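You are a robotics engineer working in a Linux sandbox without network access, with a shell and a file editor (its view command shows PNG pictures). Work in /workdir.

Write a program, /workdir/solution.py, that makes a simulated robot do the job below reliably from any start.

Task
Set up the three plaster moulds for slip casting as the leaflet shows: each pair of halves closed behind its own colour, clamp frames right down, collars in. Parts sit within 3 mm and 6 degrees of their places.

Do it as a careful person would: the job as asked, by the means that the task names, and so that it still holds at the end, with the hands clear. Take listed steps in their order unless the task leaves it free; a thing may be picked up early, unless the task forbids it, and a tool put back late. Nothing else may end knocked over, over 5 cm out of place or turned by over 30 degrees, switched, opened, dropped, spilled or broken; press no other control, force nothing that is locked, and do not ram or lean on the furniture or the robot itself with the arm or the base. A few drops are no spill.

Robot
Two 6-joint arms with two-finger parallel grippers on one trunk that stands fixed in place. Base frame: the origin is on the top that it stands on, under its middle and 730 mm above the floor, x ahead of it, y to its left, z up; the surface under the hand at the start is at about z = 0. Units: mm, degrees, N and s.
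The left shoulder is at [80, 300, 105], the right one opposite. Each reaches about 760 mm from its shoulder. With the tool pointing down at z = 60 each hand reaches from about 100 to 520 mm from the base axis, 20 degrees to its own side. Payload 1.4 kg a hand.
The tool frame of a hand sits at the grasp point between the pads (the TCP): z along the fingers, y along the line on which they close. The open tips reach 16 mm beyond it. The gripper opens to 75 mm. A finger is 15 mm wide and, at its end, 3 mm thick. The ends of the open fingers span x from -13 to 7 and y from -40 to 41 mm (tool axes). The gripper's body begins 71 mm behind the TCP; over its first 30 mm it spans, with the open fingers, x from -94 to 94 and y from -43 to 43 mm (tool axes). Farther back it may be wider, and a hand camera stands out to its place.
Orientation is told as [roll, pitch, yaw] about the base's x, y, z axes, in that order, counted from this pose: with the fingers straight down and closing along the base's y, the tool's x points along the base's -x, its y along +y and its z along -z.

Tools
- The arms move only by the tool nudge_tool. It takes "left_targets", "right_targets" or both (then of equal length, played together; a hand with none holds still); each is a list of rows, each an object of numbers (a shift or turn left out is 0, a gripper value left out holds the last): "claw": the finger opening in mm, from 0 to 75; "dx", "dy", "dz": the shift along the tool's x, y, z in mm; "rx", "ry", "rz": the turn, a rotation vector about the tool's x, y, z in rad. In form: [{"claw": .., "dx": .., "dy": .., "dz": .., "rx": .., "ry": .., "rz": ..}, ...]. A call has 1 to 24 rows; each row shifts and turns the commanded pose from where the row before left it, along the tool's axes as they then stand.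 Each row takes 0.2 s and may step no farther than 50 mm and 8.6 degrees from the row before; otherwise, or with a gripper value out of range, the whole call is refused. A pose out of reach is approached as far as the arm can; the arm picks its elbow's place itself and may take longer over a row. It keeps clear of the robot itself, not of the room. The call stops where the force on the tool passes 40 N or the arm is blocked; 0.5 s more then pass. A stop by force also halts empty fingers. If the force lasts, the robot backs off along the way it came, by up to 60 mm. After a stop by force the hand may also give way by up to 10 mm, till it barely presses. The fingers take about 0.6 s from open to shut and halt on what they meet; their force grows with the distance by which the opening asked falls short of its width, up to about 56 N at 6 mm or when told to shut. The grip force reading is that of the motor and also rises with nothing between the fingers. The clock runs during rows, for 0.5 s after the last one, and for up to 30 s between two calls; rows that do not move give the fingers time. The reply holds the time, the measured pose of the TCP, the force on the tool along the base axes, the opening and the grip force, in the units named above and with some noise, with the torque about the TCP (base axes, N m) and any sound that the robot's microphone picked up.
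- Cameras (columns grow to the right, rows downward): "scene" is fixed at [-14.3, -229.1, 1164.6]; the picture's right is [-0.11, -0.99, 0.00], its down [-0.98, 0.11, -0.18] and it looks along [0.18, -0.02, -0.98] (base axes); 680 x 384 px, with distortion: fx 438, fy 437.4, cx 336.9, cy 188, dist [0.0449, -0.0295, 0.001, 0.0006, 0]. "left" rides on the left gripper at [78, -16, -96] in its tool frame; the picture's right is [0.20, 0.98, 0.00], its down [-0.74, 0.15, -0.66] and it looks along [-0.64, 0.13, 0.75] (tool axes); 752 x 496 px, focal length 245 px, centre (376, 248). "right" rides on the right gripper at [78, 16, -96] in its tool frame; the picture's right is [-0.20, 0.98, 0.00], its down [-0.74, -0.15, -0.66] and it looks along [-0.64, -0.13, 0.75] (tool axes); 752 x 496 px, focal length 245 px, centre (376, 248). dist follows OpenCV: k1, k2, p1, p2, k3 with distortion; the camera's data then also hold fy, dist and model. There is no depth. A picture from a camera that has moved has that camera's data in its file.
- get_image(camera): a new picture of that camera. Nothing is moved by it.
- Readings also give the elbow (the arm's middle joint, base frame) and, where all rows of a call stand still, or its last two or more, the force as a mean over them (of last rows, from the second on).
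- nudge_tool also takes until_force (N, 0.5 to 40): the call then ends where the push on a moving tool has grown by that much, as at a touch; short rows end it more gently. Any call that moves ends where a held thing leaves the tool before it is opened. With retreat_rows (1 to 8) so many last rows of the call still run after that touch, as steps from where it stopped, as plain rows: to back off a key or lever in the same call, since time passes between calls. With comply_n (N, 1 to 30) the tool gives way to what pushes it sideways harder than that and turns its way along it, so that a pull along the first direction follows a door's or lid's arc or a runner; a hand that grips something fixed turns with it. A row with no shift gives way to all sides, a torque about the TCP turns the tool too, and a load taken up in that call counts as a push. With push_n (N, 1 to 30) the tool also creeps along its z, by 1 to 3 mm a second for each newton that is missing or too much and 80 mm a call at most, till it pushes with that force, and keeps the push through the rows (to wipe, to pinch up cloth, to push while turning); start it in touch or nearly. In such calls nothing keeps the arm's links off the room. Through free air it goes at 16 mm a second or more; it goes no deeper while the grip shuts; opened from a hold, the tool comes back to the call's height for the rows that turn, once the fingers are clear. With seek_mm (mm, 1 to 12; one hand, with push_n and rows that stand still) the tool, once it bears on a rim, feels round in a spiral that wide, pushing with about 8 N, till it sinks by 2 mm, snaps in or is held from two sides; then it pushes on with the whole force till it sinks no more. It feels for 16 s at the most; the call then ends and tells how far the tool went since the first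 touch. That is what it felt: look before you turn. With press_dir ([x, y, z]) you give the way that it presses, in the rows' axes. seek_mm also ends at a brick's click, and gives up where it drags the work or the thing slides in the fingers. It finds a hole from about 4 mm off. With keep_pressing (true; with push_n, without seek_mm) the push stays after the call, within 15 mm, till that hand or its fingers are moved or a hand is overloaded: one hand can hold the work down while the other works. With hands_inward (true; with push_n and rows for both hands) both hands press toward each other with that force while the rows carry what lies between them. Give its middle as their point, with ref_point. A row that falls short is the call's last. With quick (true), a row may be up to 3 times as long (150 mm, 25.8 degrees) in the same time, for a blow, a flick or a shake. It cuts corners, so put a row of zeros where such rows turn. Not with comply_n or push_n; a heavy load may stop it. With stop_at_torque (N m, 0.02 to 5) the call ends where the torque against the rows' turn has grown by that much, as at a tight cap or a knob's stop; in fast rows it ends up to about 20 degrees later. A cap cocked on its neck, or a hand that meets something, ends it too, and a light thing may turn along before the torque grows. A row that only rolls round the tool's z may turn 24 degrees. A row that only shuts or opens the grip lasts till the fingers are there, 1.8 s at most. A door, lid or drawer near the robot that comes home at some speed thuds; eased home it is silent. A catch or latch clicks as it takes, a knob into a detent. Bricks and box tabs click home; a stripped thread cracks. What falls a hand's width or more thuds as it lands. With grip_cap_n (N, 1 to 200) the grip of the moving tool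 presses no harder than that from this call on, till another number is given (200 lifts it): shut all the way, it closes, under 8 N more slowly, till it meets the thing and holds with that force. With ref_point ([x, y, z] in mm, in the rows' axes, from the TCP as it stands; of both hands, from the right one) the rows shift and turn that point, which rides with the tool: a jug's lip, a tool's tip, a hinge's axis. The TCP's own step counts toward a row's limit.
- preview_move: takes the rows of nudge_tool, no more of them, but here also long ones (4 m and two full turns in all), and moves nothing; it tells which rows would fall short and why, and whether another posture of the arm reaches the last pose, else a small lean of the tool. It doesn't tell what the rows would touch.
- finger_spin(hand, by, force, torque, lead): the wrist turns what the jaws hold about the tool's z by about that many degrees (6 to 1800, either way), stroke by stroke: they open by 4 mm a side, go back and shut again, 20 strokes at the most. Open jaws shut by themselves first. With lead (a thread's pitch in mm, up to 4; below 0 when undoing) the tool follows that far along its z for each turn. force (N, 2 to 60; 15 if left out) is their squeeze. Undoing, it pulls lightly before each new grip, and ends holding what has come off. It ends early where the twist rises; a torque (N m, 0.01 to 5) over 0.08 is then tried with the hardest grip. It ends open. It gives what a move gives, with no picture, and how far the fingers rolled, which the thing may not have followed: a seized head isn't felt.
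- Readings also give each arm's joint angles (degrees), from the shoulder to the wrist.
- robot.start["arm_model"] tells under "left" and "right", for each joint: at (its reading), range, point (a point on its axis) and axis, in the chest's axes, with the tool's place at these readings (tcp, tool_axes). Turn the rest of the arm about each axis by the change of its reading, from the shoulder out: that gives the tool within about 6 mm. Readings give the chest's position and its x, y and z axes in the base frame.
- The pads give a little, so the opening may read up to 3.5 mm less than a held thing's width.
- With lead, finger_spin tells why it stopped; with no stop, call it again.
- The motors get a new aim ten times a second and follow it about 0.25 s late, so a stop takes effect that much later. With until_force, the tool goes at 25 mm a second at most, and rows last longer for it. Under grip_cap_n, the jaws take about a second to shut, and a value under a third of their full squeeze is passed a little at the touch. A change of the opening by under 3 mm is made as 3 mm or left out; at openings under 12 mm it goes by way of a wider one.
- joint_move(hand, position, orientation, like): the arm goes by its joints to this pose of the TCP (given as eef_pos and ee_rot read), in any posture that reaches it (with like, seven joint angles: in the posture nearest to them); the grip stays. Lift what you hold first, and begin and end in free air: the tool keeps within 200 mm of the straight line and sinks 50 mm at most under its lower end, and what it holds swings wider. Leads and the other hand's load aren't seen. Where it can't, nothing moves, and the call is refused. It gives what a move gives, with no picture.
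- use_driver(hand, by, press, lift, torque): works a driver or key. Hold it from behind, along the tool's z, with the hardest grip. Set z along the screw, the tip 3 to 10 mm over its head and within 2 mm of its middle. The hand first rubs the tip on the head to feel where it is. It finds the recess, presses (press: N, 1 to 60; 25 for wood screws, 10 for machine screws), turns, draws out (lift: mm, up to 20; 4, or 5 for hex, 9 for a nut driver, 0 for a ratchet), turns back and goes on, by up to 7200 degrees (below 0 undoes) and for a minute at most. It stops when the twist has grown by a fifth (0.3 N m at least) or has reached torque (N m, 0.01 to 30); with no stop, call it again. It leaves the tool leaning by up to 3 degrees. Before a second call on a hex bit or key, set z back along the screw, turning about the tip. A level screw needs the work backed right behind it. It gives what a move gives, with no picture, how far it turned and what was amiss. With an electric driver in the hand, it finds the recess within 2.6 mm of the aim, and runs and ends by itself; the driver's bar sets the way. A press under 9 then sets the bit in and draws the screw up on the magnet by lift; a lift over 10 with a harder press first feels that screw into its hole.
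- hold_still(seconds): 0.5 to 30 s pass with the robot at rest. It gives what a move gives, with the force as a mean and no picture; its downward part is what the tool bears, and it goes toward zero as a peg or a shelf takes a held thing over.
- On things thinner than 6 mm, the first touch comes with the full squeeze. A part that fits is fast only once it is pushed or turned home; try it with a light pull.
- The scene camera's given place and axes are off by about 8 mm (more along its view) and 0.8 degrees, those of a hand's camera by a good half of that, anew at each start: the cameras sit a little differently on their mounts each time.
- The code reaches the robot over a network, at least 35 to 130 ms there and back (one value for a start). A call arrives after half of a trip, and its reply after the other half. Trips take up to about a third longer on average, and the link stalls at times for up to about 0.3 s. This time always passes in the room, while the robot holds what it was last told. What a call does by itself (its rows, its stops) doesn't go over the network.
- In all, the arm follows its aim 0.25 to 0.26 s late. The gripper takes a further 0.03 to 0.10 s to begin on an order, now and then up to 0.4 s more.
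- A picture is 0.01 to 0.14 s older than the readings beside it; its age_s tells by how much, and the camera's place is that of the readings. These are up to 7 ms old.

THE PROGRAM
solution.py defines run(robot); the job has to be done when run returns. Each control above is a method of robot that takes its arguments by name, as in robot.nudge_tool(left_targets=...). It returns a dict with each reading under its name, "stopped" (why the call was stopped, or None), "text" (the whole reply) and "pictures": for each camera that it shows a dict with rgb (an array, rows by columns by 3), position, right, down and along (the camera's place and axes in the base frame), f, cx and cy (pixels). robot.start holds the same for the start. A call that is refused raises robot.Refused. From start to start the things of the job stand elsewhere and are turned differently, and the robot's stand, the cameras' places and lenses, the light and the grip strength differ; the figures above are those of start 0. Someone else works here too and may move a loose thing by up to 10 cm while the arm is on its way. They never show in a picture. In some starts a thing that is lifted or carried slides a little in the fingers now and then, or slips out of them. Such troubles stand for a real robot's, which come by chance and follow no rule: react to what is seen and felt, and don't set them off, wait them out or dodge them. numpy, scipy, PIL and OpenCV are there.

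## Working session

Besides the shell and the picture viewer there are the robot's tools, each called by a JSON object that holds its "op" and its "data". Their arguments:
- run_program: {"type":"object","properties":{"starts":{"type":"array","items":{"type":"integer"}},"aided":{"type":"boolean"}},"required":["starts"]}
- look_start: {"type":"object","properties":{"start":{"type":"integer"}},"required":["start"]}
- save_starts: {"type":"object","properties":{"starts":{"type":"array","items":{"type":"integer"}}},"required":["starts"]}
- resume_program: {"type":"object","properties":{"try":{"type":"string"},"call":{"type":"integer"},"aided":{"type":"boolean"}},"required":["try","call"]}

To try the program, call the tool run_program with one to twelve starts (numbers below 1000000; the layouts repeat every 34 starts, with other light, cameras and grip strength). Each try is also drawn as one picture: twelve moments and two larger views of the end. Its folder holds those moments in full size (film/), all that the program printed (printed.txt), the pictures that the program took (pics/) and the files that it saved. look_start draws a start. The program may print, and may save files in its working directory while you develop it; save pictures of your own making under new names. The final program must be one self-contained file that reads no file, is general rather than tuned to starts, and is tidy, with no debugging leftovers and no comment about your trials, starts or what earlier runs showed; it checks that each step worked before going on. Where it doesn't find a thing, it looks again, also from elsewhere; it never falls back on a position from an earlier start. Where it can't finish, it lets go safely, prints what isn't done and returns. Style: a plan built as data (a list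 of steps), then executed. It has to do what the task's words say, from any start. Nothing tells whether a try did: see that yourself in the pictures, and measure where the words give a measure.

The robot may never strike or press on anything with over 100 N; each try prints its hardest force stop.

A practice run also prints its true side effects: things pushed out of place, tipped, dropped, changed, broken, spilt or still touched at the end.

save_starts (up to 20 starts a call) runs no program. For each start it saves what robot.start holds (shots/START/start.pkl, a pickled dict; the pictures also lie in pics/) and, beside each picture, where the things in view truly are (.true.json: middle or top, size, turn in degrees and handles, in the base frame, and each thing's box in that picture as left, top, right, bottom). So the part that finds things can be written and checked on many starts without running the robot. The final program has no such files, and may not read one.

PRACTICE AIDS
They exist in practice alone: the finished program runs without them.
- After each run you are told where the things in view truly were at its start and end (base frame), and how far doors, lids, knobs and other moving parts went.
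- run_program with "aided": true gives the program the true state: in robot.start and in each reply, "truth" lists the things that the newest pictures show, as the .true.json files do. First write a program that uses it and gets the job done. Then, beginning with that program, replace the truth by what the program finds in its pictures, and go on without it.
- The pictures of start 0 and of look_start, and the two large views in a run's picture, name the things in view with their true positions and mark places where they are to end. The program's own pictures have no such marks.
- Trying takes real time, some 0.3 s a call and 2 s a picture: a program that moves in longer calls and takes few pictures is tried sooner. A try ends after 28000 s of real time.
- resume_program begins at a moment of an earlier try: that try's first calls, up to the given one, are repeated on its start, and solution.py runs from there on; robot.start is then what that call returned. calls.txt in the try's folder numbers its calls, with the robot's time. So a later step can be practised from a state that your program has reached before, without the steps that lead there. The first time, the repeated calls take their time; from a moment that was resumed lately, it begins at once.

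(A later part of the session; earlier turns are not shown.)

```bash
cd /workdir && cat src/d_arm.py
```

```text
# ---------------------------------------------------------------- the arms

JOINTS = [0, 1, 3, 4, 5, 6]
ZERO = np.array([0, 0, 0, 0, 90, 0]) * DEG
LEAST_REVERSAL = np.array([0.1, 0.15, 0.15, 0.1, 0.12, 0.45]) * DEG


def turns(axis, angles):
    """Rotation matrices about one of the base axes, for an array of angles."""
    c, s = np.cos(angles), np.sin(angles)
    i, j = (axis + 1) % 3, (axis + 2) % 3
    matrices = np.zeros(np.shape(angles) + (3, 3))
    matrices[..., axis, axis] = 1
    matrices[..., i, i], matrices[..., j, j], matrices[..., j, i], matrices[..., i, j] = c, c, s, -s
    return matrices


class Linkage:
    """An arm's geometry. Its joints: swing, shoulder, elbow, wrist pitch, wrist tilt and roll."""

    def __init__(self, model, chest):
        points, axes = np.array(model["point"])[JOINTS] + chest, np.array(model["axis"])[JOINTS]
        tool = np.array(model["tool_axes"]).T
        mirror = np.sign(axes[0, 2])
        self.signs = np.array([mirror, 1, 1, 1, mirror, mirror])
        q = self.joints(model["at"])
        self.limits = np.sort((np.array(model["range"])[JOINTS].T * DEG - ZERO) * self.signs, axis=0)
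        self.base = points[0] * (1, 1, 0)
        flat = (points - self.base) @ turns(2, q[0])
        self.shoulder = flat[1] * (1, 0, 1)
        pitches = turns(1, np.cumsum(q[1:4]))
        self.links = [(flat[i + 2] - flat[i + 1]) @ pitches[i] * keep
                      for i, keep in enumerate([(0, 0, 1), (1, 0, 1), (0, 0, 1)])]
        wrist = self.base + turns(2, q[0]) @ (self.shoulder + sum(p @ link for p, link in zip(pitches, self.links)))
        self.tip = (np.array(model["tcp"]) + chest - wrist) @ tool * (1, 0, 1)

    def joints(self, reading):
        return (np.array(reading)[JOINTS] * DEG - ZERO) * self.signs

    def chain(self, q):
        """The shoulder, elbow and two wrist points, and the tool's pose; q may hold many postures."""
        swing = turns(2, q[..., 0])
        points = [self.base + swing @ self.shoulder]
        for i, link in enumerate(self.links):
            frame = swing @ turns(1, q[..., 1:i + 2].sum(-1))
            points.append(points[-1] + frame @ link)
        tool = np.zeros(q.shape[:-1] + (4, 4))
        tool[..., :3, :3] = frame @ turns(0, q[..., 4]) @ turns(2, q[..., 5])
        tool[..., :3, 3], tool[..., 3, 3] = points[-1] + tool[..., :3, :3] @ self.tip, 1
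        return np.stack(points, -2), tool

    def tool(self, q):
        return self.chain(q)[1]

    def jacobian(self, q):
        """The tool's step for a turn of each joint."""
        points, tool = self.chain(q)
        swing = turns(2, q[0])
        axes = np.array([Z, swing[:, 1], swing[:, 1], swing[:, 1], swing @ turns(1, q[1:4].sum())[:, 0], tool[:3, 2]])
        return np.vstack([np.cross(axes, tool[:3, 3] - np.vstack([self.base, points, points[-1]])).T, axes.T])

    def solve(self, tool):
        """The posture for a pose of the tool (or many); not a number where it is too far."""
        turn = tool[..., :3, :3]
        wrist = tool[..., :3, 3] - turn @ self.tip - self.base
        swing = np.arctan2(wrist[..., 1], wrist[..., 0])
        rest = turns(2, -swing) @ turn
        pitch = np.arctan2(rest[..., 0, 2], rest[..., 2, 2]) % (2 * math.pi)
        upper, fore, last = (norm(link) for link in self.links)
        out = np.hypot(wrist[..., 0], wrist[..., 1]) - last * np.sin(pitch) - self.shoulder[0]
        up = wrist[..., 2] - last * np.cos(pitch) - self.shoulder[2]
        with np.errstate(invalid="ignore"):
            bend = np.arccos((out ** 2 + up ** 2 - upper ** 2 - fore ** 2) / (2 * upper * fore))
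        shoulder = np.arctan2(out, up) - np.arctan2(fore * np.sin(bend), upper + fore * np.cos(bend))
        elbow = bend - math.atan2(self.links[1][0], self.links[1][2])
        return np.stack([swing, shoulder, elbow, pitch - shoulder - elbow, np.arcsin(-rest[..., 1, 2].clip(-1, 1)),
                         np.arctan2(rest[..., 1, 0], rest[..., 1, 1])], -1)

    def room(self, q):
        """How far a posture stays from the ends of the joints; below zero where it can't be taken."""
        return np.nan_to_num(np.minimum(q - self.limits[0], self.limits[1] - q).min(-1), nan=-1.0)


def as_rows(tools):
    return [dict(zip(("dx", "dy", "dz", "rx", "ry", "rz"), map(float, offset(np.eye(4), inv(a) @ b))))
            for a, b in zip(tools, tools[1:])]


class Arm:
    """Drives one arm by postures, and makes up for the friction that leaves each joint short of its aim."""

    def __init__(self, robot, hand):
        self.robot, self.hand = robot, hand
        self.linkage = Linkage(robot.start["arm_model"][hand], np.array(robot.start["chest position"]))
        self.q = self.linkage.joints(robot.start[f"{hand}_joint angles"])
        self.lash, self.heading, self.play = np.zeros(6), np.zeros(6), np.full(6, 0.3 * DEG)
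        self.read(robot.start)
        self.aim, self.shunned = self.q.copy(), []
        self.friction = np.array([0.33, 1.05, 0.85, 0.58, 0.63, 0.58]) * DEG
        self.doubt = np.diag(np.repeat([0.6, 0.12], 6) * DEG) ** 2
        picture = Picture(robot.start["pictures"][hand])
        self.mount = find_mount(picture, hand, self.opening, inv(self.linkage.tool(self.q)) @ picture.camera)

    def read(self, reply):
        self.opening, self.force, place, rpy, angles = (reply[f"{self.hand}_{name}"] for name in (
            "grip_width", "contact_force", "eef_pos", "ee_rot", "joint angles"))
        tool = pose(place, Rotation.from_euler("xyz", rpy, degrees=True).as_matrix() @ TOOL_DOWN)
        q = self.linkage.joints(angles)
        weights = np.array([1, 1, 1, 1 / DEG, 1 / DEG, 1 / DEG]) ** 2
        slopes = self.linkage.jacobian(q)
        q += np.linalg.solve(slopes.T * weights @ slopes + np.eye(6) / DEG ** 2,
                             slopes.T * weights @ offset(self.linkage.tool(q), tool))
        self.reach(q)

    def reach(self, q):
        """Notes a new posture, and on which side of its play it leaves each joint."""
        self.lash, self.q = np.clip(self.lash + (q - self.q) / self.play, -1, 1), q

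    @property
    def link(self):
        """The posture of the links, which trail their motors by the play."""
        return self.q - self.play * self.lash

    def rows(self, path, stride):
        """The rows that lead the links through the postures; the slack is taken up before the first leg."""
        aims, q = [self.aim], self.link
        for goal in path:
            moves = np.abs(goal - q) > np.where((goal - q) * self.heading < 0, LEAST_REVERSAL, 0.03 * DEG)
            self.heading = np.where(moves, np.sign(goal - q), self.heading)
            lead = np.where(moves, (self.friction + self.play) * self.heading, aims[-1] - q)
            goal = np.where(moves, goal, q)
            if len(aims) == 1 and 0.4 * DEG < np.abs(q + lead - aims[-1]).max() < 4 * DEG:
                aims.append(self.within(q + 0.15 * (aims[-1] - q) + 0.85 * lead))
            start, end = aims[-1], self.within(goal + lead)
            count = 1
            while True:
                leg = np.linspace(start, end, count + 1)
                tools = self.linkage.tool(leg)
                steps = np.array([offset(a, b) for a, b in zip(tools, tools[1:])])
                excess = max(np.linalg.norm(steps[:, :3], axis=1).max() / stride,
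                             np.linalg.norm(steps[:, 3:], axis=1).max() / (8.3 * DEG))
                if excess <= 1:
                    break
                count = max(count + 1, math.ceil(count * excess))
            aims.extend(leg[1:])
            q = goal
        self.aim = aims[-1].copy()
        return as_rows(self.linkage.tool(np.array(aims)))

    def within(self, q):
        return np.clip(q, self.linkage.limits[0] + 1.5 * DEG, self.linkage.limits[1] - 1.5 * DEG)

    def learn(self, before, settled, free):
        """After a move in free air, mends the idea of the aim and of the friction by how far each joint trails."""
        travel, linkage = np.abs(self.q - before), self.linkage
        carry = np.eye(12)
        carry[:6, :6] = np.linalg.solve(linkage.jacobian(self.q), lever(
            linkage.tool(self.q)[:3, 3] - linkage.tool(before)[:3, 3]) @ linkage.jacobian(before))
        self.doubt = carry @ self.doubt @ carry.T + np.diag(np.repeat([1, 0.1], 6)) * DEG ** 2 * (
            0.001 + 0.015 * travel.sum())
        for joint, heading in enumerate(self.heading if free else ()):
            behind = self.aim[joint] - self.q[joint]
            if travel[joint] < 0.25 * DEG or self.lash[joint] * heading <= 0:
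                heading = np.sign(behind)
                if abs(behind) < self.friction[joint]:
                    continue
            slope, surprise = np.kron([1, heading], np.eye(6)[joint]), behind - heading * self.friction[joint]
            noise = (0.1 * DEG + min(0.1 * DEG if settled else 0.3 * DEG, 0.02 * travel[joint])) ** 2
            self.doubt[joint, joint] += max(0, surprise ** 2 / 4 - noise - slope @ self.doubt @ slope)
            gain = self.doubt @ slope / (slope @ self.doubt @ slope + noise)
            self.aim -= gain[:6] * surprise
            self.friction += gain[6:] * surprise
            self.doubt -= np.outer(gain, slope @ self.doubt)


def drive(paths, stride=45, claw=None, rest=0, free=True, **options):
    """Plays paths of postures, one for each arm given, at once; tells why the move was stopped, if it was."""
    before = {arm: arm.q for arm in paths}
    rows = {arm: arm.rows(path, stride) for arm, path in paths.items()}
    count = max(1, max(map(len, rows.values())) + rest)
    for own in rows.values():
        own.extend({} for _ in range(count - len(own)))
        if claw is not None:
            own[0]["claw"] = float(claw)
    robot = next(iter(paths)).robot
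    for first in range(0, count, 24):
        reply = robot.nudge_tool(**{f"{arm.hand}_targets": own[first:first + 24] for arm, own in rows.items()},
                                 **options)
        stopped = reply["stopped"] or ("out of reach" if "out of reach" in reply["text"] else None)
        if stopped:
            break
    for arm, path in paths.items():
        for passed in path[:-1]:
            arm.reach(passed)
        arm.read(reply)
        arm.behind = arm.aim - arm.q  #DEV
        if stopped:
            arm.aim, arm.heading = arm.q.copy(), np.zeros(6)
            arm.doubt[:6, :6] += np.eye(6) * (0.7 * DEG) ** 2
        arm.learn(before[arm], rest > 2, free and rest > 1 and not stopped and norm(arm.force) < 8)
    log_drive(paths, count, reply)  #DEV
    return stopped
```

```bash
cd /workdir && cat src/i_hands.py
```

```text
# ---------------------------------------------------------------- picking and placing

class Trouble(Exception):
    """A move did not go as meant."""


SURVEY = [(0, 300, 205, 14, 0), (0, 170, 200, 14, 0), (45, 170, 200, 14, 0), (90, 170, 200, 14, 0),
          (45, 280, 205, 14, 0), (45, 260, 205, 14, 110), (-10, 280, 205, 14, 70), (-40, 280, 205, 14, 0),
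          (-45, 170, 200, 14, 0), (-90, 170, 200, 14, 0), (-45, 230, 205, 14, -110)]
PARKED = (40, 170, 200, 14, 0)
SQUEEZE = 30
AT_BITE = pose(BITE)


def slack(across, height, tilt, yaw):
    return np.array([across, across, height, tilt * DEG, tilt * DEG, yaw * DEG])


@dataclass
class Load:
    thing: Thing
    pose: np.ndarray          # in the tool's axes
    width: float

    def doubt(self, scale=1.0):
        """It may slide and swing between the pads, but stays flat against them."""
        arm = lever(self.pose[:3, 3] - BITE)
        return arm @ spread((scale, 0.4, scale), (0.6, 2 * scale, 0.6)) @ arm.T


class Hands:
    """Moves the arms, one at a time, by what their cameras see."""

    def __init__(self, robot):
        self.arms = [Arm(robot, hand) for hand in HANDS]
        self.world = World(self.arms)
        self.sight = Sight(robot, self.world)
        self.arm, self.load = None, None

    def go(self, path, **options):
        stopped = drive({self.arm: path}, **options)
        if self.load and self.arm.opening < self.load.width - 9:
            thing, self.load = self.load.thing, None
            thing.pose = pose(self.world.tool(self.arm)[:3, 3] * (1, 1, 0))
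            raise Trouble(f"the {thing.shape.name} slipped out")
        if stopped:
            raise Trouble(f"the {self.arm.hand} arm was stopped: {stopped}")

    def travel(self, goal, without=(), **options):
        """Takes the working arm to a posture, around whatever is in the way."""
        other = next(arm for arm in self.arms if arm is not self.arm)
        points = hand_points(round(self.arm.opening / 5) * 5)
        if self.load:
            points = np.vstack([points, apply(self.load.pose, shape_points(self.load.thing.shape))])
        path = transit(self.world, Terrain(self.sight, without, other), self.arm, goal, points, 0 if self.load else 120)
        if path is None or self.arm.linkage.room(goal) < 0:
            raise Trouble("there is no free way")
        log("travel", self.arm.hand, [self.arm.linkage.tool(q)[:3, 3].round() for q in path])  #DEV
        self.go([q for q in path for _ in range(2)], stride=32 if self.load else 45, **options)

    def permits(self, arm, tool, opening):
        """Whether the arm can take a pose without meeting the robot's own body; if not, it shuns that pose."""
        q = self.world.posture(arm, shifted(tool, -7 * Z))
        knots = [arm.aim, *(aloft(arm.linkage, end, 200, 0) for end in (arm.aim, q)), aloft(arm.linkage, q, 120), q]
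        rows = as_rows(arm.linkage.tool(np.vstack([np.linspace(a, b, 6) for a, b in zip(knots, knots[1:])])))
        rows[0]["claw"] = min(75, opening)
        text = arm.robot.preview_move(**{f"{arm.hand}_targets": rows})["text"]
        if "body" in text and "last pose" in text:
            log("== shun", arm.hand, tool[:3, 3].round(), text[:200])  #DEV
            arm.shunned.append((tool, np.inf))
            return False
        return True

    def use(self, arm):
        """Makes an arm the working one, and parks the other."""
        if self.arm not in (None, arm):
            self.travel(lookout(self.arm.linkage, *PARKED), claw=75)
        self.arm = arm

    def survey(self):
        """Both cameras look over their halves of the table, and visit its middle at different times."""
        self.use(None)
        views = []
        for stands in zip(SURVEY, SURVEY[:1] + SURVEY[:0:-1]):
            paths = {arm: [lookout(arm.linkage, *stand)] for arm, stand in zip(self.arms, stands)}
            if not views:
                for arm, path in paths.items():
                    path.insert(0, np.r_[arm.q[0], path[0][1:5], arm.q[5]])
            if drive(paths, claw=75, rest=2):
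                raise Trouble("an arm was stopped while looking about")
            views += [self.sight.snap(arm) for arm in self.arms]
        drive({arm: [lookout(arm.linkage, *PARKED)] for arm in self.arms})
        return views

    def views_of(self, spot, count):
        """Pictures of a spot from several sides, taken one by one."""
        stands = viewpoints(self.world, Terrain(self.sight), spot, count, self.arms)
        for arm, q in sorted(stands, key=lambda stand: stand[0] is not self.arm):
            self.use(arm)
            self.travel(q, claw=75, rest=2)
            yield self.look()[0]

    def look(self, *first):
        """Takes a picture with the working hand; gives it with the fits of the things in it."""
        view, hiders = self.sight.snap(self.arm), []
        if self.load:
            shape, axes = self.load.thing.shape, in_axes(view.mount)
            seen, fits = inv(view.mount) @ self.load.pose, []
            near = in_front(view, shape, view.camera @ seen, self.world.things)
            for scale in (1, 4):
                fits.append(track(view, shape, seen, axes @ self.load.doubt(scale) @ axes.T, near))
                if fits[0].support > 0.75:
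                    break
            best = fits[-1] if fits[-1].support > fits[0].support + 0.06 else fits[0]
            log("load", [round(f.support, 2) for f in fits], show(offset(self.load.pose, view.mount @ best.seen)))  #DEV
            if best.support > 0.45:
                self.load.pose = view.mount @ best.seen
            hiders = [(shape, inv(view.mount) @ self.load.pose)]
        return view, self.sight.follow(view, first, hiders)

    @property
    def frame(self):
        """What the hand is steered by: its load, or else the point between its fingertips."""
        return self.load.pose if self.load else AT_BITE

    def error(self, goal):
        return offset(self.world.tool(self.arm) @ self.frame, goal)

    def steer(self, goal, within, stride=12, rest=3, **options):
        """A short, straight move to the goal."""
        q, start = self.world.posture(self.arm, goal, self.frame, within), self.world.tool(self.arm) @ self.frame
        if self.arm.linkage.room(q) < -2 * DEG or np.abs(q - self.arm.q).max() > 45 * DEG:
            raise Trouble("the goal is out of reach")
        path = [q]
        if norm(goal[:3, 3] - start[:3, 3]) > 30:
            path.insert(0, self.world.posture(self.arm, stepped(start, offset(start, goal) / 2), self.frame))
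        log("steer", show(offset(start, goal)), ((q - self.arm.link) / DEG).round(2))  #DEV
        self.go(path, stride=stride, rest=rest, **options)

    def align(self, goal, within, watched, tries=5):
        """Steers and looks until the hand is at the goal, which is worked out anew after each look."""
        for _ in range(tries):
            if (np.abs(self.error(goal())) < within).all():
                break
            self.steer(goal(), within)
            self.look(*watched)
        log("aligned", show(self.error(goal())))  #DEV
        return (np.abs(self.error(goal())) < 2.5 * within).all()

    def rise(self, by, **options):
        """Draws the hand up along its pads, as far as the wrist allows."""
        tool = self.world.tool(self.arm)
        path = [self.world.posture(self.arm, raised(tool, height)) for height in np.linspace(0, by, 5)[1:]]
        path = [q for q in path if self.arm.linkage.room(q) > DEG and np.abs(q - self.arm.q).max() < 45 * DEG]
        if len(path) < 4:
            path.append(aloft(self.arm.linkage, path[-1] if path else self.arm.link, tool[2, 3] + by))
        self.go(path, stride=15, **options)

    def confirm(self, thing, doubt):
        """Looks whether a thing is still there, though it may have been shifted by so much."""
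        self.world.loosen([thing], doubt)
        view, fits = self.look(thing)
        near = in_front(view, thing.shape, thing.pose, set(self.world.things) - {thing})
        log("confirm", thing in fits and (fits[thing].support, view.likeness(thing.shape, fits[thing], near)))  #DEV
        if thing in fits and (fits[thing].support < 0.45 or view.likeness(thing.shape, fits[thing], near) < 0.1):
            thing.lost = True
            raise Trouble(f"the {thing.shape.name} is not where it was")

    def straddle(self, thing, tool_in_thing, width, beside=()):
        """Brings the open fingers down on both sides of a thing."""
        def goal(height=0.0):
            return raised(thing.pose @ tool_in_thing, height) @ AT_BITE

        def clear():
            up = upward(goal())
            return max((apply(t.pose, t.shape.outline) @ up).max() for t in (thing, *beside)) - goal()[:3, 3] @ up + 10

        high = goal(clear() + 45)
        q = self.world.posture(self.arm, high, AT_BITE)
        if self.arm.linkage.room(q) < 3 * DEG or norm(offset(self.world.tool(self.arm, q) @ AT_BITE, high)) > 1:
            q = aloft(self.arm.linkage, self.world.posture(self.arm, goal(), AT_BITE), high[2, 3] + 8)
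        self.travel(q, claw=min(75, width + SLACK), rest=2)
        self.confirm(thing, spread((4, 4, 0.2), (0.2, 0.2, 4)))
        self.steer(goal(clear() + 6), None, stride=20)
        self.confirm(thing, spread((1.5, 1.5, 0.2), (0.2, 0.2, 1.5)))
        if not self.align(lambda: goal(clear() + 6), slack(2.5, 6, 3, 3), [thing], 3):
            raise Trouble(f"the fingers can't be brought over the {thing.shape.name}")
        self.steer(goal(1), None)
        self.confirm(thing, spread((1, 1, 0.2), (0.2, 0.2, 1)))
        if not self.align(goal, slack(1.2, 1.6, 3, 2.5), [thing], 3):
            raise Trouble(f"the fingers don't get down beside the {thing.shape.name}")

    def pick(self, thing, move):
        self.use(move.arm)
        self.straddle(thing, move.pick, move.grip.width)
        strayed = offset(move.twin @ move.grip.pose @ AT_BITE, inv(thing.pose) @ self.world.tool(self.arm) @ AT_BITE)
        strayed = in_axes(move.twin @ move.grip.pose) @ strayed * (1, 0, 1, 0, 1, 0)
        self.go([self.arm.link], claw=0, rest=4, free=False, grip_cap_n=SQUEEZE)
        log("closed", self.arm.opening, show(strayed))  #DEV
        if not -6 < self.arm.opening - move.grip.width < 2.5:
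            self.let_go(move.grip.width)
            thing.lost = True
            raise Trouble(f"the {thing.shape.name} was not gripped well")
        self.load = Load(thing, inv(move.grip.pose @ AT_BITE @ stepped(np.eye(4), strayed) @ inv(AT_BITE)), move.grip.width)
        thing.lost = True
        self.rise(28, rest=2)
        self.look()

    def let_go(self, width):
        self.load = None
        self.go([self.arm.link], claw=min(75, width + SLACK), rest=3, free=False)

    def release(self, base=None):
        """Opens the fingers, draws back and looks where the thing has come to rest."""
        thing, width, place = self.load.thing, self.load.width, self.world.tool(self.arm) @ self.load.pose
        bite = apply(self.world.tool(self.arm), BITE)
        self.let_go(width)
        self.world.put(thing, place, spread((2, 2, 2.5), 3), base)
        self.rise(apply(place, thing.shape.outline)[:, 2].max() - bite[2] + 25, rest=2)
        self.confirm(thing, spread(0.1, 0.1))

    def bring(self, goal, height, watched, without=()):
        """Carries the load to some height over the goal."""
        self.travel(self.world.posture(self.arm, shifted(goal, height * Z), self.frame), without, rest=2)
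        self.look(*watched)

    def press(self, goal, watched, pushes=(2.5, 5), enough=0.9):
        """Lowers the load onto its goal, the arm's own give making the push; tells how far it stays above."""
        for push in pushes:
            self.steer(shifted(goal(), -push * Z), slack(0.5, 1, 2.5, 1), stride=5, free=False)
            self.look(*watched)
            log("pressed", push, show(self.error(goal())))  #DEV
            if -self.error(goal())[2] < enough:
                break
        return -self.error(goal())[2]

    def set_down(self, goal):
        """Stands the load on level ground."""
        self.bring(goal, 22, ())
        self.align(lambda: shifted(goal, 7 * Z), slack(5, 3, 2, 6), (), 2)
        spot = (self.world.tool(self.arm) @ self.frame)[:2, 3]
        self.press(lambda: pose([*spot, goal[2, 3]], goal[:3, :3]), (), enough=1.2)
        thing = self.load.thing
        self.release()
        self.world.put(thing, *self.sight.seat(thing.shape, thing.pose))

    def insert(self, goal, depth, watched):
        """Lowers the load into or over what takes it; where it lands on the rim, tries a little to the side."""
        self.bring(goal(), depth + 16, watched)
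        for aside in (0 * X, 0 * X, X, -X, Y, -Y):
            def mouth(height):
                return goal() @ pose(aside + (depth + height) * Z)
            self.align(lambda: mouth(3.5), slack(0.45, 1.6, 2, 0.8), watched)
            self.press(lambda: mouth(-3), watched, (2,))
            if -self.error(goal())[2] < depth - 2.2:
                return self.press(goal, watched, (2.5, 6, 12, 20)) < 1.8
        return False

    def slide_in(self, goal, way, watched):
        """Stands the load a little short of its goal and slides it home along its own x."""
        def short(by, height=0.0):
            return goal() @ pose((-by, 0, height))

        self.bring(short(way), 22, watched)
        self.align(lambda: short(way, 4), slack(0.8, 1.8, 1.5, 1), watched)
        self.press(lambda: short(way), watched, (1, 3), 0.6)
        for _ in range(5):
            error = in_axes(goal()) @ self.error(goal())
            log("sliding", show(error))  #DEV
            if (np.abs(error) < slack(0.6, 1.0, 2.5, 1.2)).all():
                break
            self.steer(short(3.5 if error[0] > 5 else -0.3, -0.7), slack(0.4, 1, 2.5, 0.8), stride=3, free=False)
            self.look(*watched)
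        return (np.abs(self.error(goal())) < slack(2, 2, 4, 3)).all()
```

```bash
cd /workdir && cat src/c_fit.py src/e_world.py
```

```text
# ---------------------------------------------------------------- fitting shapes to pictures

def blocked(planes, eye, points, margin=0.3):
    """Which of the points a convex body hides from the eye."""
    at_eye = planes[:, :3] @ eye + planes[:, 3] + margin
    at_point = points @ planes[:, :3].T + planes[:, 3] + margin
    with np.errstate(divide="ignore", invalid="ignore"):
        crossing = at_eye / (at_eye - at_point)
    enters = np.where(at_eye > 0, np.where(at_point > 0, 2.0, crossing), 0).max(1)
    leaves = np.where((at_eye <= 0) & (at_point > 0), crossing, 1).min(1)
    return enters < leaves


def visible_edges(shape, eye):
    """Points, tangents and weights of the edges that show from an eye given in the shape's axes."""
    view = unit(eye - shape.points)
    a, b = (view * shape.faces).sum(1), (view * shape.others).sum(1)
    front, back = np.maximum(a, b), np.minimum(a, b)
    rim = back < 0.0
    keep = (front > 0.12) & (rim | ((back > 0.15) & (shape.weights > 0)))
    points, tangents = shape.points[keep], shape.tangents[keep]
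    weights = (np.abs(shape.weights) * np.where(rim, 1, 0.6))[keep]
    for radius, low, high in shape.barrels:
        reach = math.hypot(eye[0], eye[1])
        if reach > radius + 1:
            heights = np.linspace(low + 2, high - 2, 5)
            for turn in math.atan2(eye[1], eye[0]) + np.array([-1, 1]) * math.acos(radius / reach):
                points = np.vstack([points, [(radius * math.cos(turn), radius * math.sin(turn), z) for z in heights]])
                tangents, weights = np.vstack([tangents, np.tile(Z, (5, 1))]), np.r_[weights, np.ones(5)]
    hidden = np.zeros(len(points), bool)
    for planes in shape.planes:
        hidden |= blocked(planes, eye, points)
    return points[~hidden], tangents[~hidden], weights[~hidden]


def disc(radius):
    return cv2.getStructuringElement(cv2.MORPH_ELLIPSE, (2 * radius + 1, 2 * radius + 1))


PAD = 48


class Picture:
    def __init__(self, data):
        self.rgb = np.asarray(data["rgb"])
        self.smooth = cv2.GaussianBlur(self.rgb.astype(np.float32), (0, 0), 0.7)
        self.f, self.middle = data["f"], np.array([data["cx"], data["cy"]]) - 0.5
        self.size = np.array(self.rgb.shape[1::-1])
        u, _, vt = np.linalg.svd(np.column_stack([data["right"], data["down"], data["along"]]))
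        self.camera = pose(data["position"], u @ vt)
        self.free = np.ones(self.rgb.shape[:2], bool)
        self.responses = None

    def painted(self, solids, seen, grow=0):
        """A mask of where convex solids show."""
        mask = np.zeros(self.rgb.shape[:2], np.uint8)
        for corners in solids:
            there = apply(seen, corners)
            if there[:, 2].min() > 5:
                outline = cv2.convexHull(self.pixels(there).clip(-9000, 9000).astype(np.float32))
                cv2.fillConvexPoly(mask, (outline * 8).round().astype(np.int32), 1, shift=3)
        if grow:
            mask = cv2.dilate(mask, disc(grow))
        return mask > 0

    def edge_maps(self):
        """For eight directions, how clearly an edge with that normal passes near each pixel."""
        if self.responses is None:
            image = cv2.GaussianBlur(self.smooth, (0, 0), 0.7)
            gx, gy = (cv2.Sobel(image, -1, *order, scale=1 / 8) for order in ((1, 0), (0, 1)))
            add = np.ones((1, 3), np.float32)
            xx, xy, yy = (cv2.transform(a, add) for a in (gx * gx, gx * gy, gy * gy))
            least = 1.2 + 0.003 * cv2.transform(image, add)
            strength = np.clip((np.sqrt(xx + yy) / least - 1) / 2.5, 0, 1) * self.free
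            maps = []
            for turn in np.arange(8) * math.pi / 8:
                c, s = math.cos(turn), math.sin(turn)
                share = (c * c * xx + 2 * c * s * xy + s * s * yy) / (xx + yy + 1e-6)
                share *= share
                maps.append(cv2.GaussianBlur(strength * share * share, (0, 0), 1.0))
            maps = np.array(maps)
            self.responses = np.pad(maps - 0.6 * maps.mean(0), ((0, 0), (PAD, PAD), (PAD, PAD)))
        return self.responses

    def slide(self, shape, seen, reach, hiders=(), most=140):
        """Slides the shape's outline over the picture; gives the best score and the pose that goes with it."""
        _, pixels, normals, weights = self.edges(shape, seen, hiders)
        if len(pixels) < 12:
            return 0.0, seen
        every = 1 + len(pixels) // most
        pixels, normals, weights = pixels[::every], normals[::every], weights[::every].astype(np.float32)
        reach = int(min(reach, PAD))
        kinds = np.round(np.arctan2(normals[:, 1], normals[:, 0]) / (math.pi / 8)).astype(int) % 8
        cells = pixels.round().astype(int) + PAD - reach
        windows = np.lib.stride_tricks.sliding_window_view(self.edge_maps(), (2 * reach + 1,) * 2, (1, 2))
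        scores = np.tensordot(weights / weights.sum(), windows[kinds, cells[:, 1], cells[:, 0]], 1)
        row, column = np.unravel_index(scores.argmax(), scores.shape)
        middle = pixels.mean(0)
        before, after = self.rays(np.array([middle, middle + (column - reach, row - reach)]))
        depth = apply(seen, shape.centre)[2]
        return float(scores[row, column]), shifted(seen, (after - before) * depth)

    def rays(self, pixels):
        return np.column_stack([(pixels - self.middle) / self.f, np.ones(len(pixels))])

    def pixels(self, points):
        """Where points, given in the camera's axes, show."""
        return self.f * points[:, :2] / np.maximum(points[:, 2:], 1.0) + self.middle

    def shows(self, pixels):
        inside = ((pixels > 3) & (pixels < self.size - 4)).all(1)
        cells = np.where(inside[:, None], pixels, 0).round().astype(int)
        return inside & self.free[cells[:, 1], cells[:, 0]]

    def edges(self, shape, seen, hiders=()):
        """The model's edge points (own axes) with their pixels, image normals and weights."""
        points, tangents, weights = visible_edges(shape, inv(seen)[:3, 3])
        there = apply(seen, points)
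        pixels = self.pixels(there)
        keep = self.shows(pixels) & (there[:, 2] > 20)
        for other, place in hiders:
            back = inv(place)
            for planes in other.planes:
                keep &= ~blocked(planes, back[:3, 3], apply(back, there), 0.5)
        along = self.pixels(apply(seen, points + tangents)) - pixels
        weights = weights * np.minimum(1, np.linalg.norm(along, axis=1) * shape.spacing / 3)
        normals = unit(along[:, ::-1] * (1, -1))
        return points[keep], pixels[keep], normals[keep], weights[keep]

    def search(self, pixels, normals, reach, count=3):
        """The strongest steps in colour across each edge point: offsets in pixels and strengths from 0 to 1."""
        steps = np.arange(-reach - 2, reach + 3)
        profile = 0
        for side in (-1.3, 0, 1.3):
            at = (pixels + side * normals[:, ::-1] * (1, -1))[:, None] + steps[:, None] * normals[:, None]
            profile = profile + cv2.remap(self.smooth, at.astype(np.float32), None, cv2.INTER_CUBIC,
                                          borderMode=cv2.BORDER_REPLICATE) / 3
        slope = np.linalg.norm(profile[:, 2:] - profile[:, :-2], axis=2) / 2
        before, here, after = slope[:, :-2], slope[:, 1:-1], slope[:, 2:]
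        least = 1.5 + 0.012 * profile[:, 2:-2].mean(2)
        peaks = np.where((here > before) & (here >= after) & (here > least), here, 0)
        where = steps[2:-2] + (before - after) / np.minimum(2 * (before - 2 * here + after), -1e-6)
        best = np.argsort(-peaks, axis=1)[:, :count]
        peaks, least, where = (np.take_along_axis(a, best, 1) for a in (peaks, least, where))
        strength = np.clip((peaks - least) / (3 * least), 0, 1) * np.sqrt(peaks / np.maximum(peaks[:, :1], 1e-6))
        return np.where(peaks > 0, where, 0), strength

    def slopes(self, points, seen, normals):
        """How far each point moves along its image normal for a step of the pose in the camera's axes."""
        there = apply(seen, points)
        scale = self.f / there[:, 2:]
        pull = np.column_stack([normals, -(normals * there[:, :2]).sum(1) / there[:, 2]]) * scale
        return np.hstack([pull, np.cross(there - seen[:3, 3], pull)])


@dataclass
class Fit:
    seen: np.ndarray          # the thing's pose in the camera's axes
    info: np.ndarray          # how sharply the picture alone fixes that pose
    pull: np.ndarray          # the picture's pull away from it, where a prior held it back
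    support: float            # the share of its visible edges that were found
    length: float             # the weight of its visible edges


def fit_shape(picture, shape, seen, prior=None, hiders=(), reaches=(6, 4, 2, 2)):
    """Moves a pose until the shape's edges lie on the picture's. The prior is (pose, information)."""
    anchor, stiffness = prior or (seen, np.diag([1 / 30 ** 2] * 3 + [1 / (20 * DEG) ** 2] * 3))
    for reach in reaches:
        points, pixels, normals, weights = picture.edges(shape, seen, hiders)
        if len(points) < 8:
            return Fit(seen, np.zeros((6, 6)), np.zeros(6), 0.0, 0.0)
        where, strength = picture.search(pixels, normals, reach)
        for width in (0.6 * reach, 0.4 * reach, 0.3 * reach):
            moved = ((picture.pixels(apply(seen, points)) - pixels) * normals).sum(1)
            gaps = where - moved[:, None]
            belief = strength * np.exp(-0.5 * (gaps / width) ** 2)
            choice = belief.argmax(1)[:, None]
            gaps, belief = np.take_along_axis(gaps, choice, 1)[:, 0], np.take_along_axis(belief, choice, 1)[:, 0]
            slopes = picture.slopes(points, seen, normals)
            weighted = slopes.T * (belief * weights / max(1.0, 0.3 * reach) ** 2)
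            info, pull = weighted @ slopes, weighted @ gaps
            step = np.linalg.solve(info + stiffness, pull + stiffness @ offset(seen, anchor))
            seen = stepped(seen, step)
    found = np.sqrt(strength) * np.exp(-0.5 * ((where - moved[:, None]) / 0.9) ** 2)
    return Fit(seen, info, pull - info @ step, float(found.max(1) @ weights / weights.sum()), float(weights.sum()))


def track(picture, shape, seen, doubt, hiders=()):
    """Fits a shape near where it is expected; doubt is the covariance of that pose."""
    points, pixels, normals, _ = picture.edges(shape, seen, hiders)
    if len(points) < 8:
        return fit_shape(picture, shape, seen, hiders=hiders, reaches=(2,))
    slopes = picture.slopes(points, seen, normals)
    bends = slopes - normals @ np.linalg.lstsq(normals, slopes, rcond=0.05)[0]
    sway, bend = (math.sqrt(((s @ doubt) * s).sum(1).mean()) for s in (slopes, bends))
    prior, start = (seen, np.linalg.inv(2 * doubt)), seen
    if sway > 1.2:
        count = int(min(bend ** 2 * 1.5, 60))
        steps = np.random.default_rng(0).multivariate_normal(np.zeros(6), doubt, count)
        across = np.diag([1.0, 1.0, 0, 0, 0, 0]) * (shape.radius < 100)
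        tries = [picture.slide(shape, stepped(seen, step - across @ step), 3 + 4 * sway, hiders)
                 for step in [np.zeros(6), *steps]]
        start = max(tries, key=lambda t: t[0])[1]
    reaches = (3, 2, 2) if bend < 0.8 else (5, 3, 2, 2) if bend < 2 else (8, 6, 4, 3, 2, 2)
    return fit_shape(picture, shape, start, prior, hiders, reaches)


def find_mount(picture, hand, opening, given):
    """The camera's true pose on its hand, from where the fingers show; given is its nominal pose."""
    shape, seen = finger_shape(hand, opening), inv(given)
    prior = seen, np.diag([1 / 5.0 ** 2] * 3 + [1 / (0.3 * DEG) ** 2] * 3)
    tries = [picture.slide(shape, shifted(seen, depth * Z), 26) for depth in range(-15, 16, 3)]
    fit = fit_shape(picture, shape, max(tries, key=lambda t: t[0])[1], prior, reaches=(5, 3, 2, 2))
    return inv(fit.seen)


# ---------------------------------------------------------------- where the hands and the things truly are

def spread(place, turn):
    """A pose's covariance from its standard deviations in mm and in degrees."""
    return np.diag(np.r_[np.broadcast_to(place, 3), np.broadcast_to(turn, 3) * DEG] ** 2)


def in_axes(frame):
    """Maps a step in the outer axes to the same step in the frame's axes."""
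    return np.kron(np.eye(2), frame[:3, :3].T)


# An arm's errors: joint offsets, joint play, its stand, its hand, and a rest that changes with the posture.
ERROR_MEANS = np.array([np.array([0, 0.5, 0, 0, 0, 0]) * DEG, np.array([0.1, 0.05, 0, 0.2, 0.15, 0.25]) * DEG,
                        [0, 0, 0, 0, -0.8 * DEG, 0], [-1.5, 0, 0, 0, 0, 0], np.zeros(6)])
ERROR_SIGMAS = np.array([np.array([0.8, 0.8, 2.2, 3, 1.5, 1.5]) * DEG, np.array([5, 5, 3, 15, 10, 25]) * DEG / 100,
                         [10, 3, 6, 0.4 * DEG, 0.9 * DEG, 0.3 * DEG], [1.5, 1.5, 3, *[0.3 * DEG] * 3],
                         [1.2, 1.2, 1.2, *[0.4 * DEG] * 3]])


@dataclass(eq=False)
class Thing:
    shape: Shape
    pose: np.ndarray
    slot: np.ndarray          # its rows in the world's covariance
    lost: bool = False        # its place is not known, or it is in a hand
    misses: int = 0           # how often in a row it did not show where it should

    @property
    def centre(self):
        return apply(self.pose, self.shape.centre)


class World:
    """A Kalman filter over the errors of both arms and the poses of all things."""

    def __init__(self, arms):
        self.arms, self.things = arms, []
        self.errors = {arm.hand: ERROR_MEANS.copy() for arm in arms}
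        self.slots = {arm.hand: i * 30 + np.arange(30) for i, arm in enumerate(arms)}
        self.last_postures = {arm.hand: arm.q for arm in arms}
        self.covariance = np.diag(np.tile(ERROR_SIGMAS.ravel() ** 2, len(arms)))

    def add(self, shape, place, doubt):
        size = len(self.covariance)
        self.covariance = np.pad(self.covariance, (0, 6))
        self.things.append(Thing(shape, place, size + np.arange(6)))
        self.put(self.things[-1], place, doubt)
        return self.things[-1]

    def put(self, thing, place, doubt, base=None):
        """Gives a thing a new pose, whose doubt is its own or comes on top of that of the thing that it stands on."""
        thing.pose, thing.lost, thing.misses = place, False, 0
        self.covariance[thing.slot], self.covariance[:, thing.slot] = 0, 0
        if base:
            arm = lever(place[:3, 3] - base.pose[:3, 3])
            self.covariance[thing.slot] = arm @ self.covariance[base.slot]
            self.covariance[:, thing.slot] = self.covariance[:, base.slot] @ arm.T
        self.covariance[np.ix_(thing.slot, thing.slot)] += doubt

    def loosen(self, things, doubt):
        """Allows that the things have been moved as one."""
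        rows = np.concatenate([thing.slot for thing in things])
        spreading = np.vstack([lever(thing.pose[:3, 3] - things[0].pose[:3, 3]) for thing in things])
        self.covariance[np.ix_(rows, rows)] += spreading @ doubt @ spreading.T

    def tool(self, arm, q=None):
        """The tool's true pose now, or in another posture with the play in its middle."""
        offsets, play, stand, hand, rest = self.errors[arm.hand]
        plain = arm.linkage.tool((arm.q - play * arm.lash if q is None else q) + offsets)
        return stepped(plain, lever(plain[:3, 3] - arm.linkage.base) @ stand + in_axes(plain).T @ hand + rest)

    def camera(self, arm):
        return self.tool(arm) @ arm.mount

    def posture(self, arm, goal, frame=np.eye(4), slack=None):
        """The posture that truly brings a frame that rides on the tool to the goal.

        Given some slack, the big joints, which move by jerks, stay at rest where the others will do.
        """
        offsets = self.errors[arm.hand][0]
        fresh = arm.linkage.solve(goal @ inv(frame)) - offsets
        tries = [] if slack is None else [(arm.link, [3, 4, 5]), (arm.link, [1, 3, 4, 5])]
        weights = np.ones(6) if slack is None else 1 / slack
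        for q, joints in [*tries, (fresh if np.isfinite(fresh).all() else arm.link, list(range(6)))]:
            q = q.copy()
            for _ in range(5):
                tool = self.tool(arm, q)
                error = weights * offset(tool @ frame, goal)
                slopes = weights[:, None] * (lever(tool[:3, :3] @ frame[:3, 3]) @ arm.linkage.jacobian(q + offsets))
                q[joints] += np.linalg.lstsq(slopes[:, joints], error, rcond=None)[0].clip(-0.3, 0.3)
            if np.abs(error).max() < 0.75 and arm.linkage.room(q) > 2 * DEG:
                break
        return q

    def advance(self, arm):
        """Lets the part of the arm's error that can't be foreseen fade as the arm moves."""
        travel = np.abs(arm.q - self.last_postures[arm.hand])
        self.last_postures[arm.hand] = arm.q
        kept, rows = math.exp(-travel.sum() / (40 * DEG) - 0.004), self.slots[arm.hand][24:]
        self.errors[arm.hand][4] *= kept
        self.covariance[rows] *= kept
        self.covariance[:, rows] *= kept
        loose = arm.linkage.jacobian(arm.q) * np.minimum(travel + 0.03 * DEG, 0.6 * ERROR_MEANS[1])
        self.covariance[np.ix_(rows, rows)] += (1 - kept ** 2) * np.diag(ERROR_SIGMAS[4] ** 2) + loose @ loose.T

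    def sight(self, arm, thing):
        """The thing's expected pose in the camera, its slopes against the filter's state, and its covariance."""
        tool, joints = self.tool(arm), arm.linkage.jacobian(arm.q)
        own = np.hstack([joints, -joints * arm.lash, lever(tool[:3, 3] - arm.linkage.base), in_axes(tool).T, np.eye(6)])
        camera = tool @ arm.mount
        slopes = np.zeros((6, len(self.covariance)))
        slopes[:, thing.slot] = in_axes(camera)
        slopes[:, self.slots[arm.hand]] = -in_axes(camera) @ lever(thing.pose[:3, 3] - tool[:3, 3]) @ own
        seen = inv(camera) @ thing.pose
        blur = spread(0.1 + norm(seen[:3, 3]) ** 2 / 150000, 0.15 if thing.shape.radius > 100 else 0.5)
        return seen, slopes, slopes @ self.covariance @ slopes.T + blur

    def observe(self, arm, thing, fit):
        """Takes in a fit; one that the filter would not have believed counts less."""
        seen, slopes, doubt = self.sight(arm, thing)
        pull = fit.pull - fit.info @ offset(fit.seen, seen)
        force = np.linalg.solve(np.eye(6) + fit.info @ doubt, pull)
        doubt = doubt * max(1.0, force @ doubt @ force / 25)
        gain = self.covariance @ slopes.T @ np.linalg.inv(np.eye(6) + fit.info @ doubt)
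        change = gain @ pull
        self.covariance -= gain @ fit.info @ slopes @ self.covariance
        self.covariance = (self.covariance + self.covariance.T) / 2
        for other in self.arms:
            self.errors[other.hand] += change[self.slots[other.hand]].reshape(5, 6)
            other.play = self.errors[other.hand][1].clip(0.03 * DEG, DEG)
        for other in self.things:
            other.pose = stepped(other.pose, change[other.slot])
```

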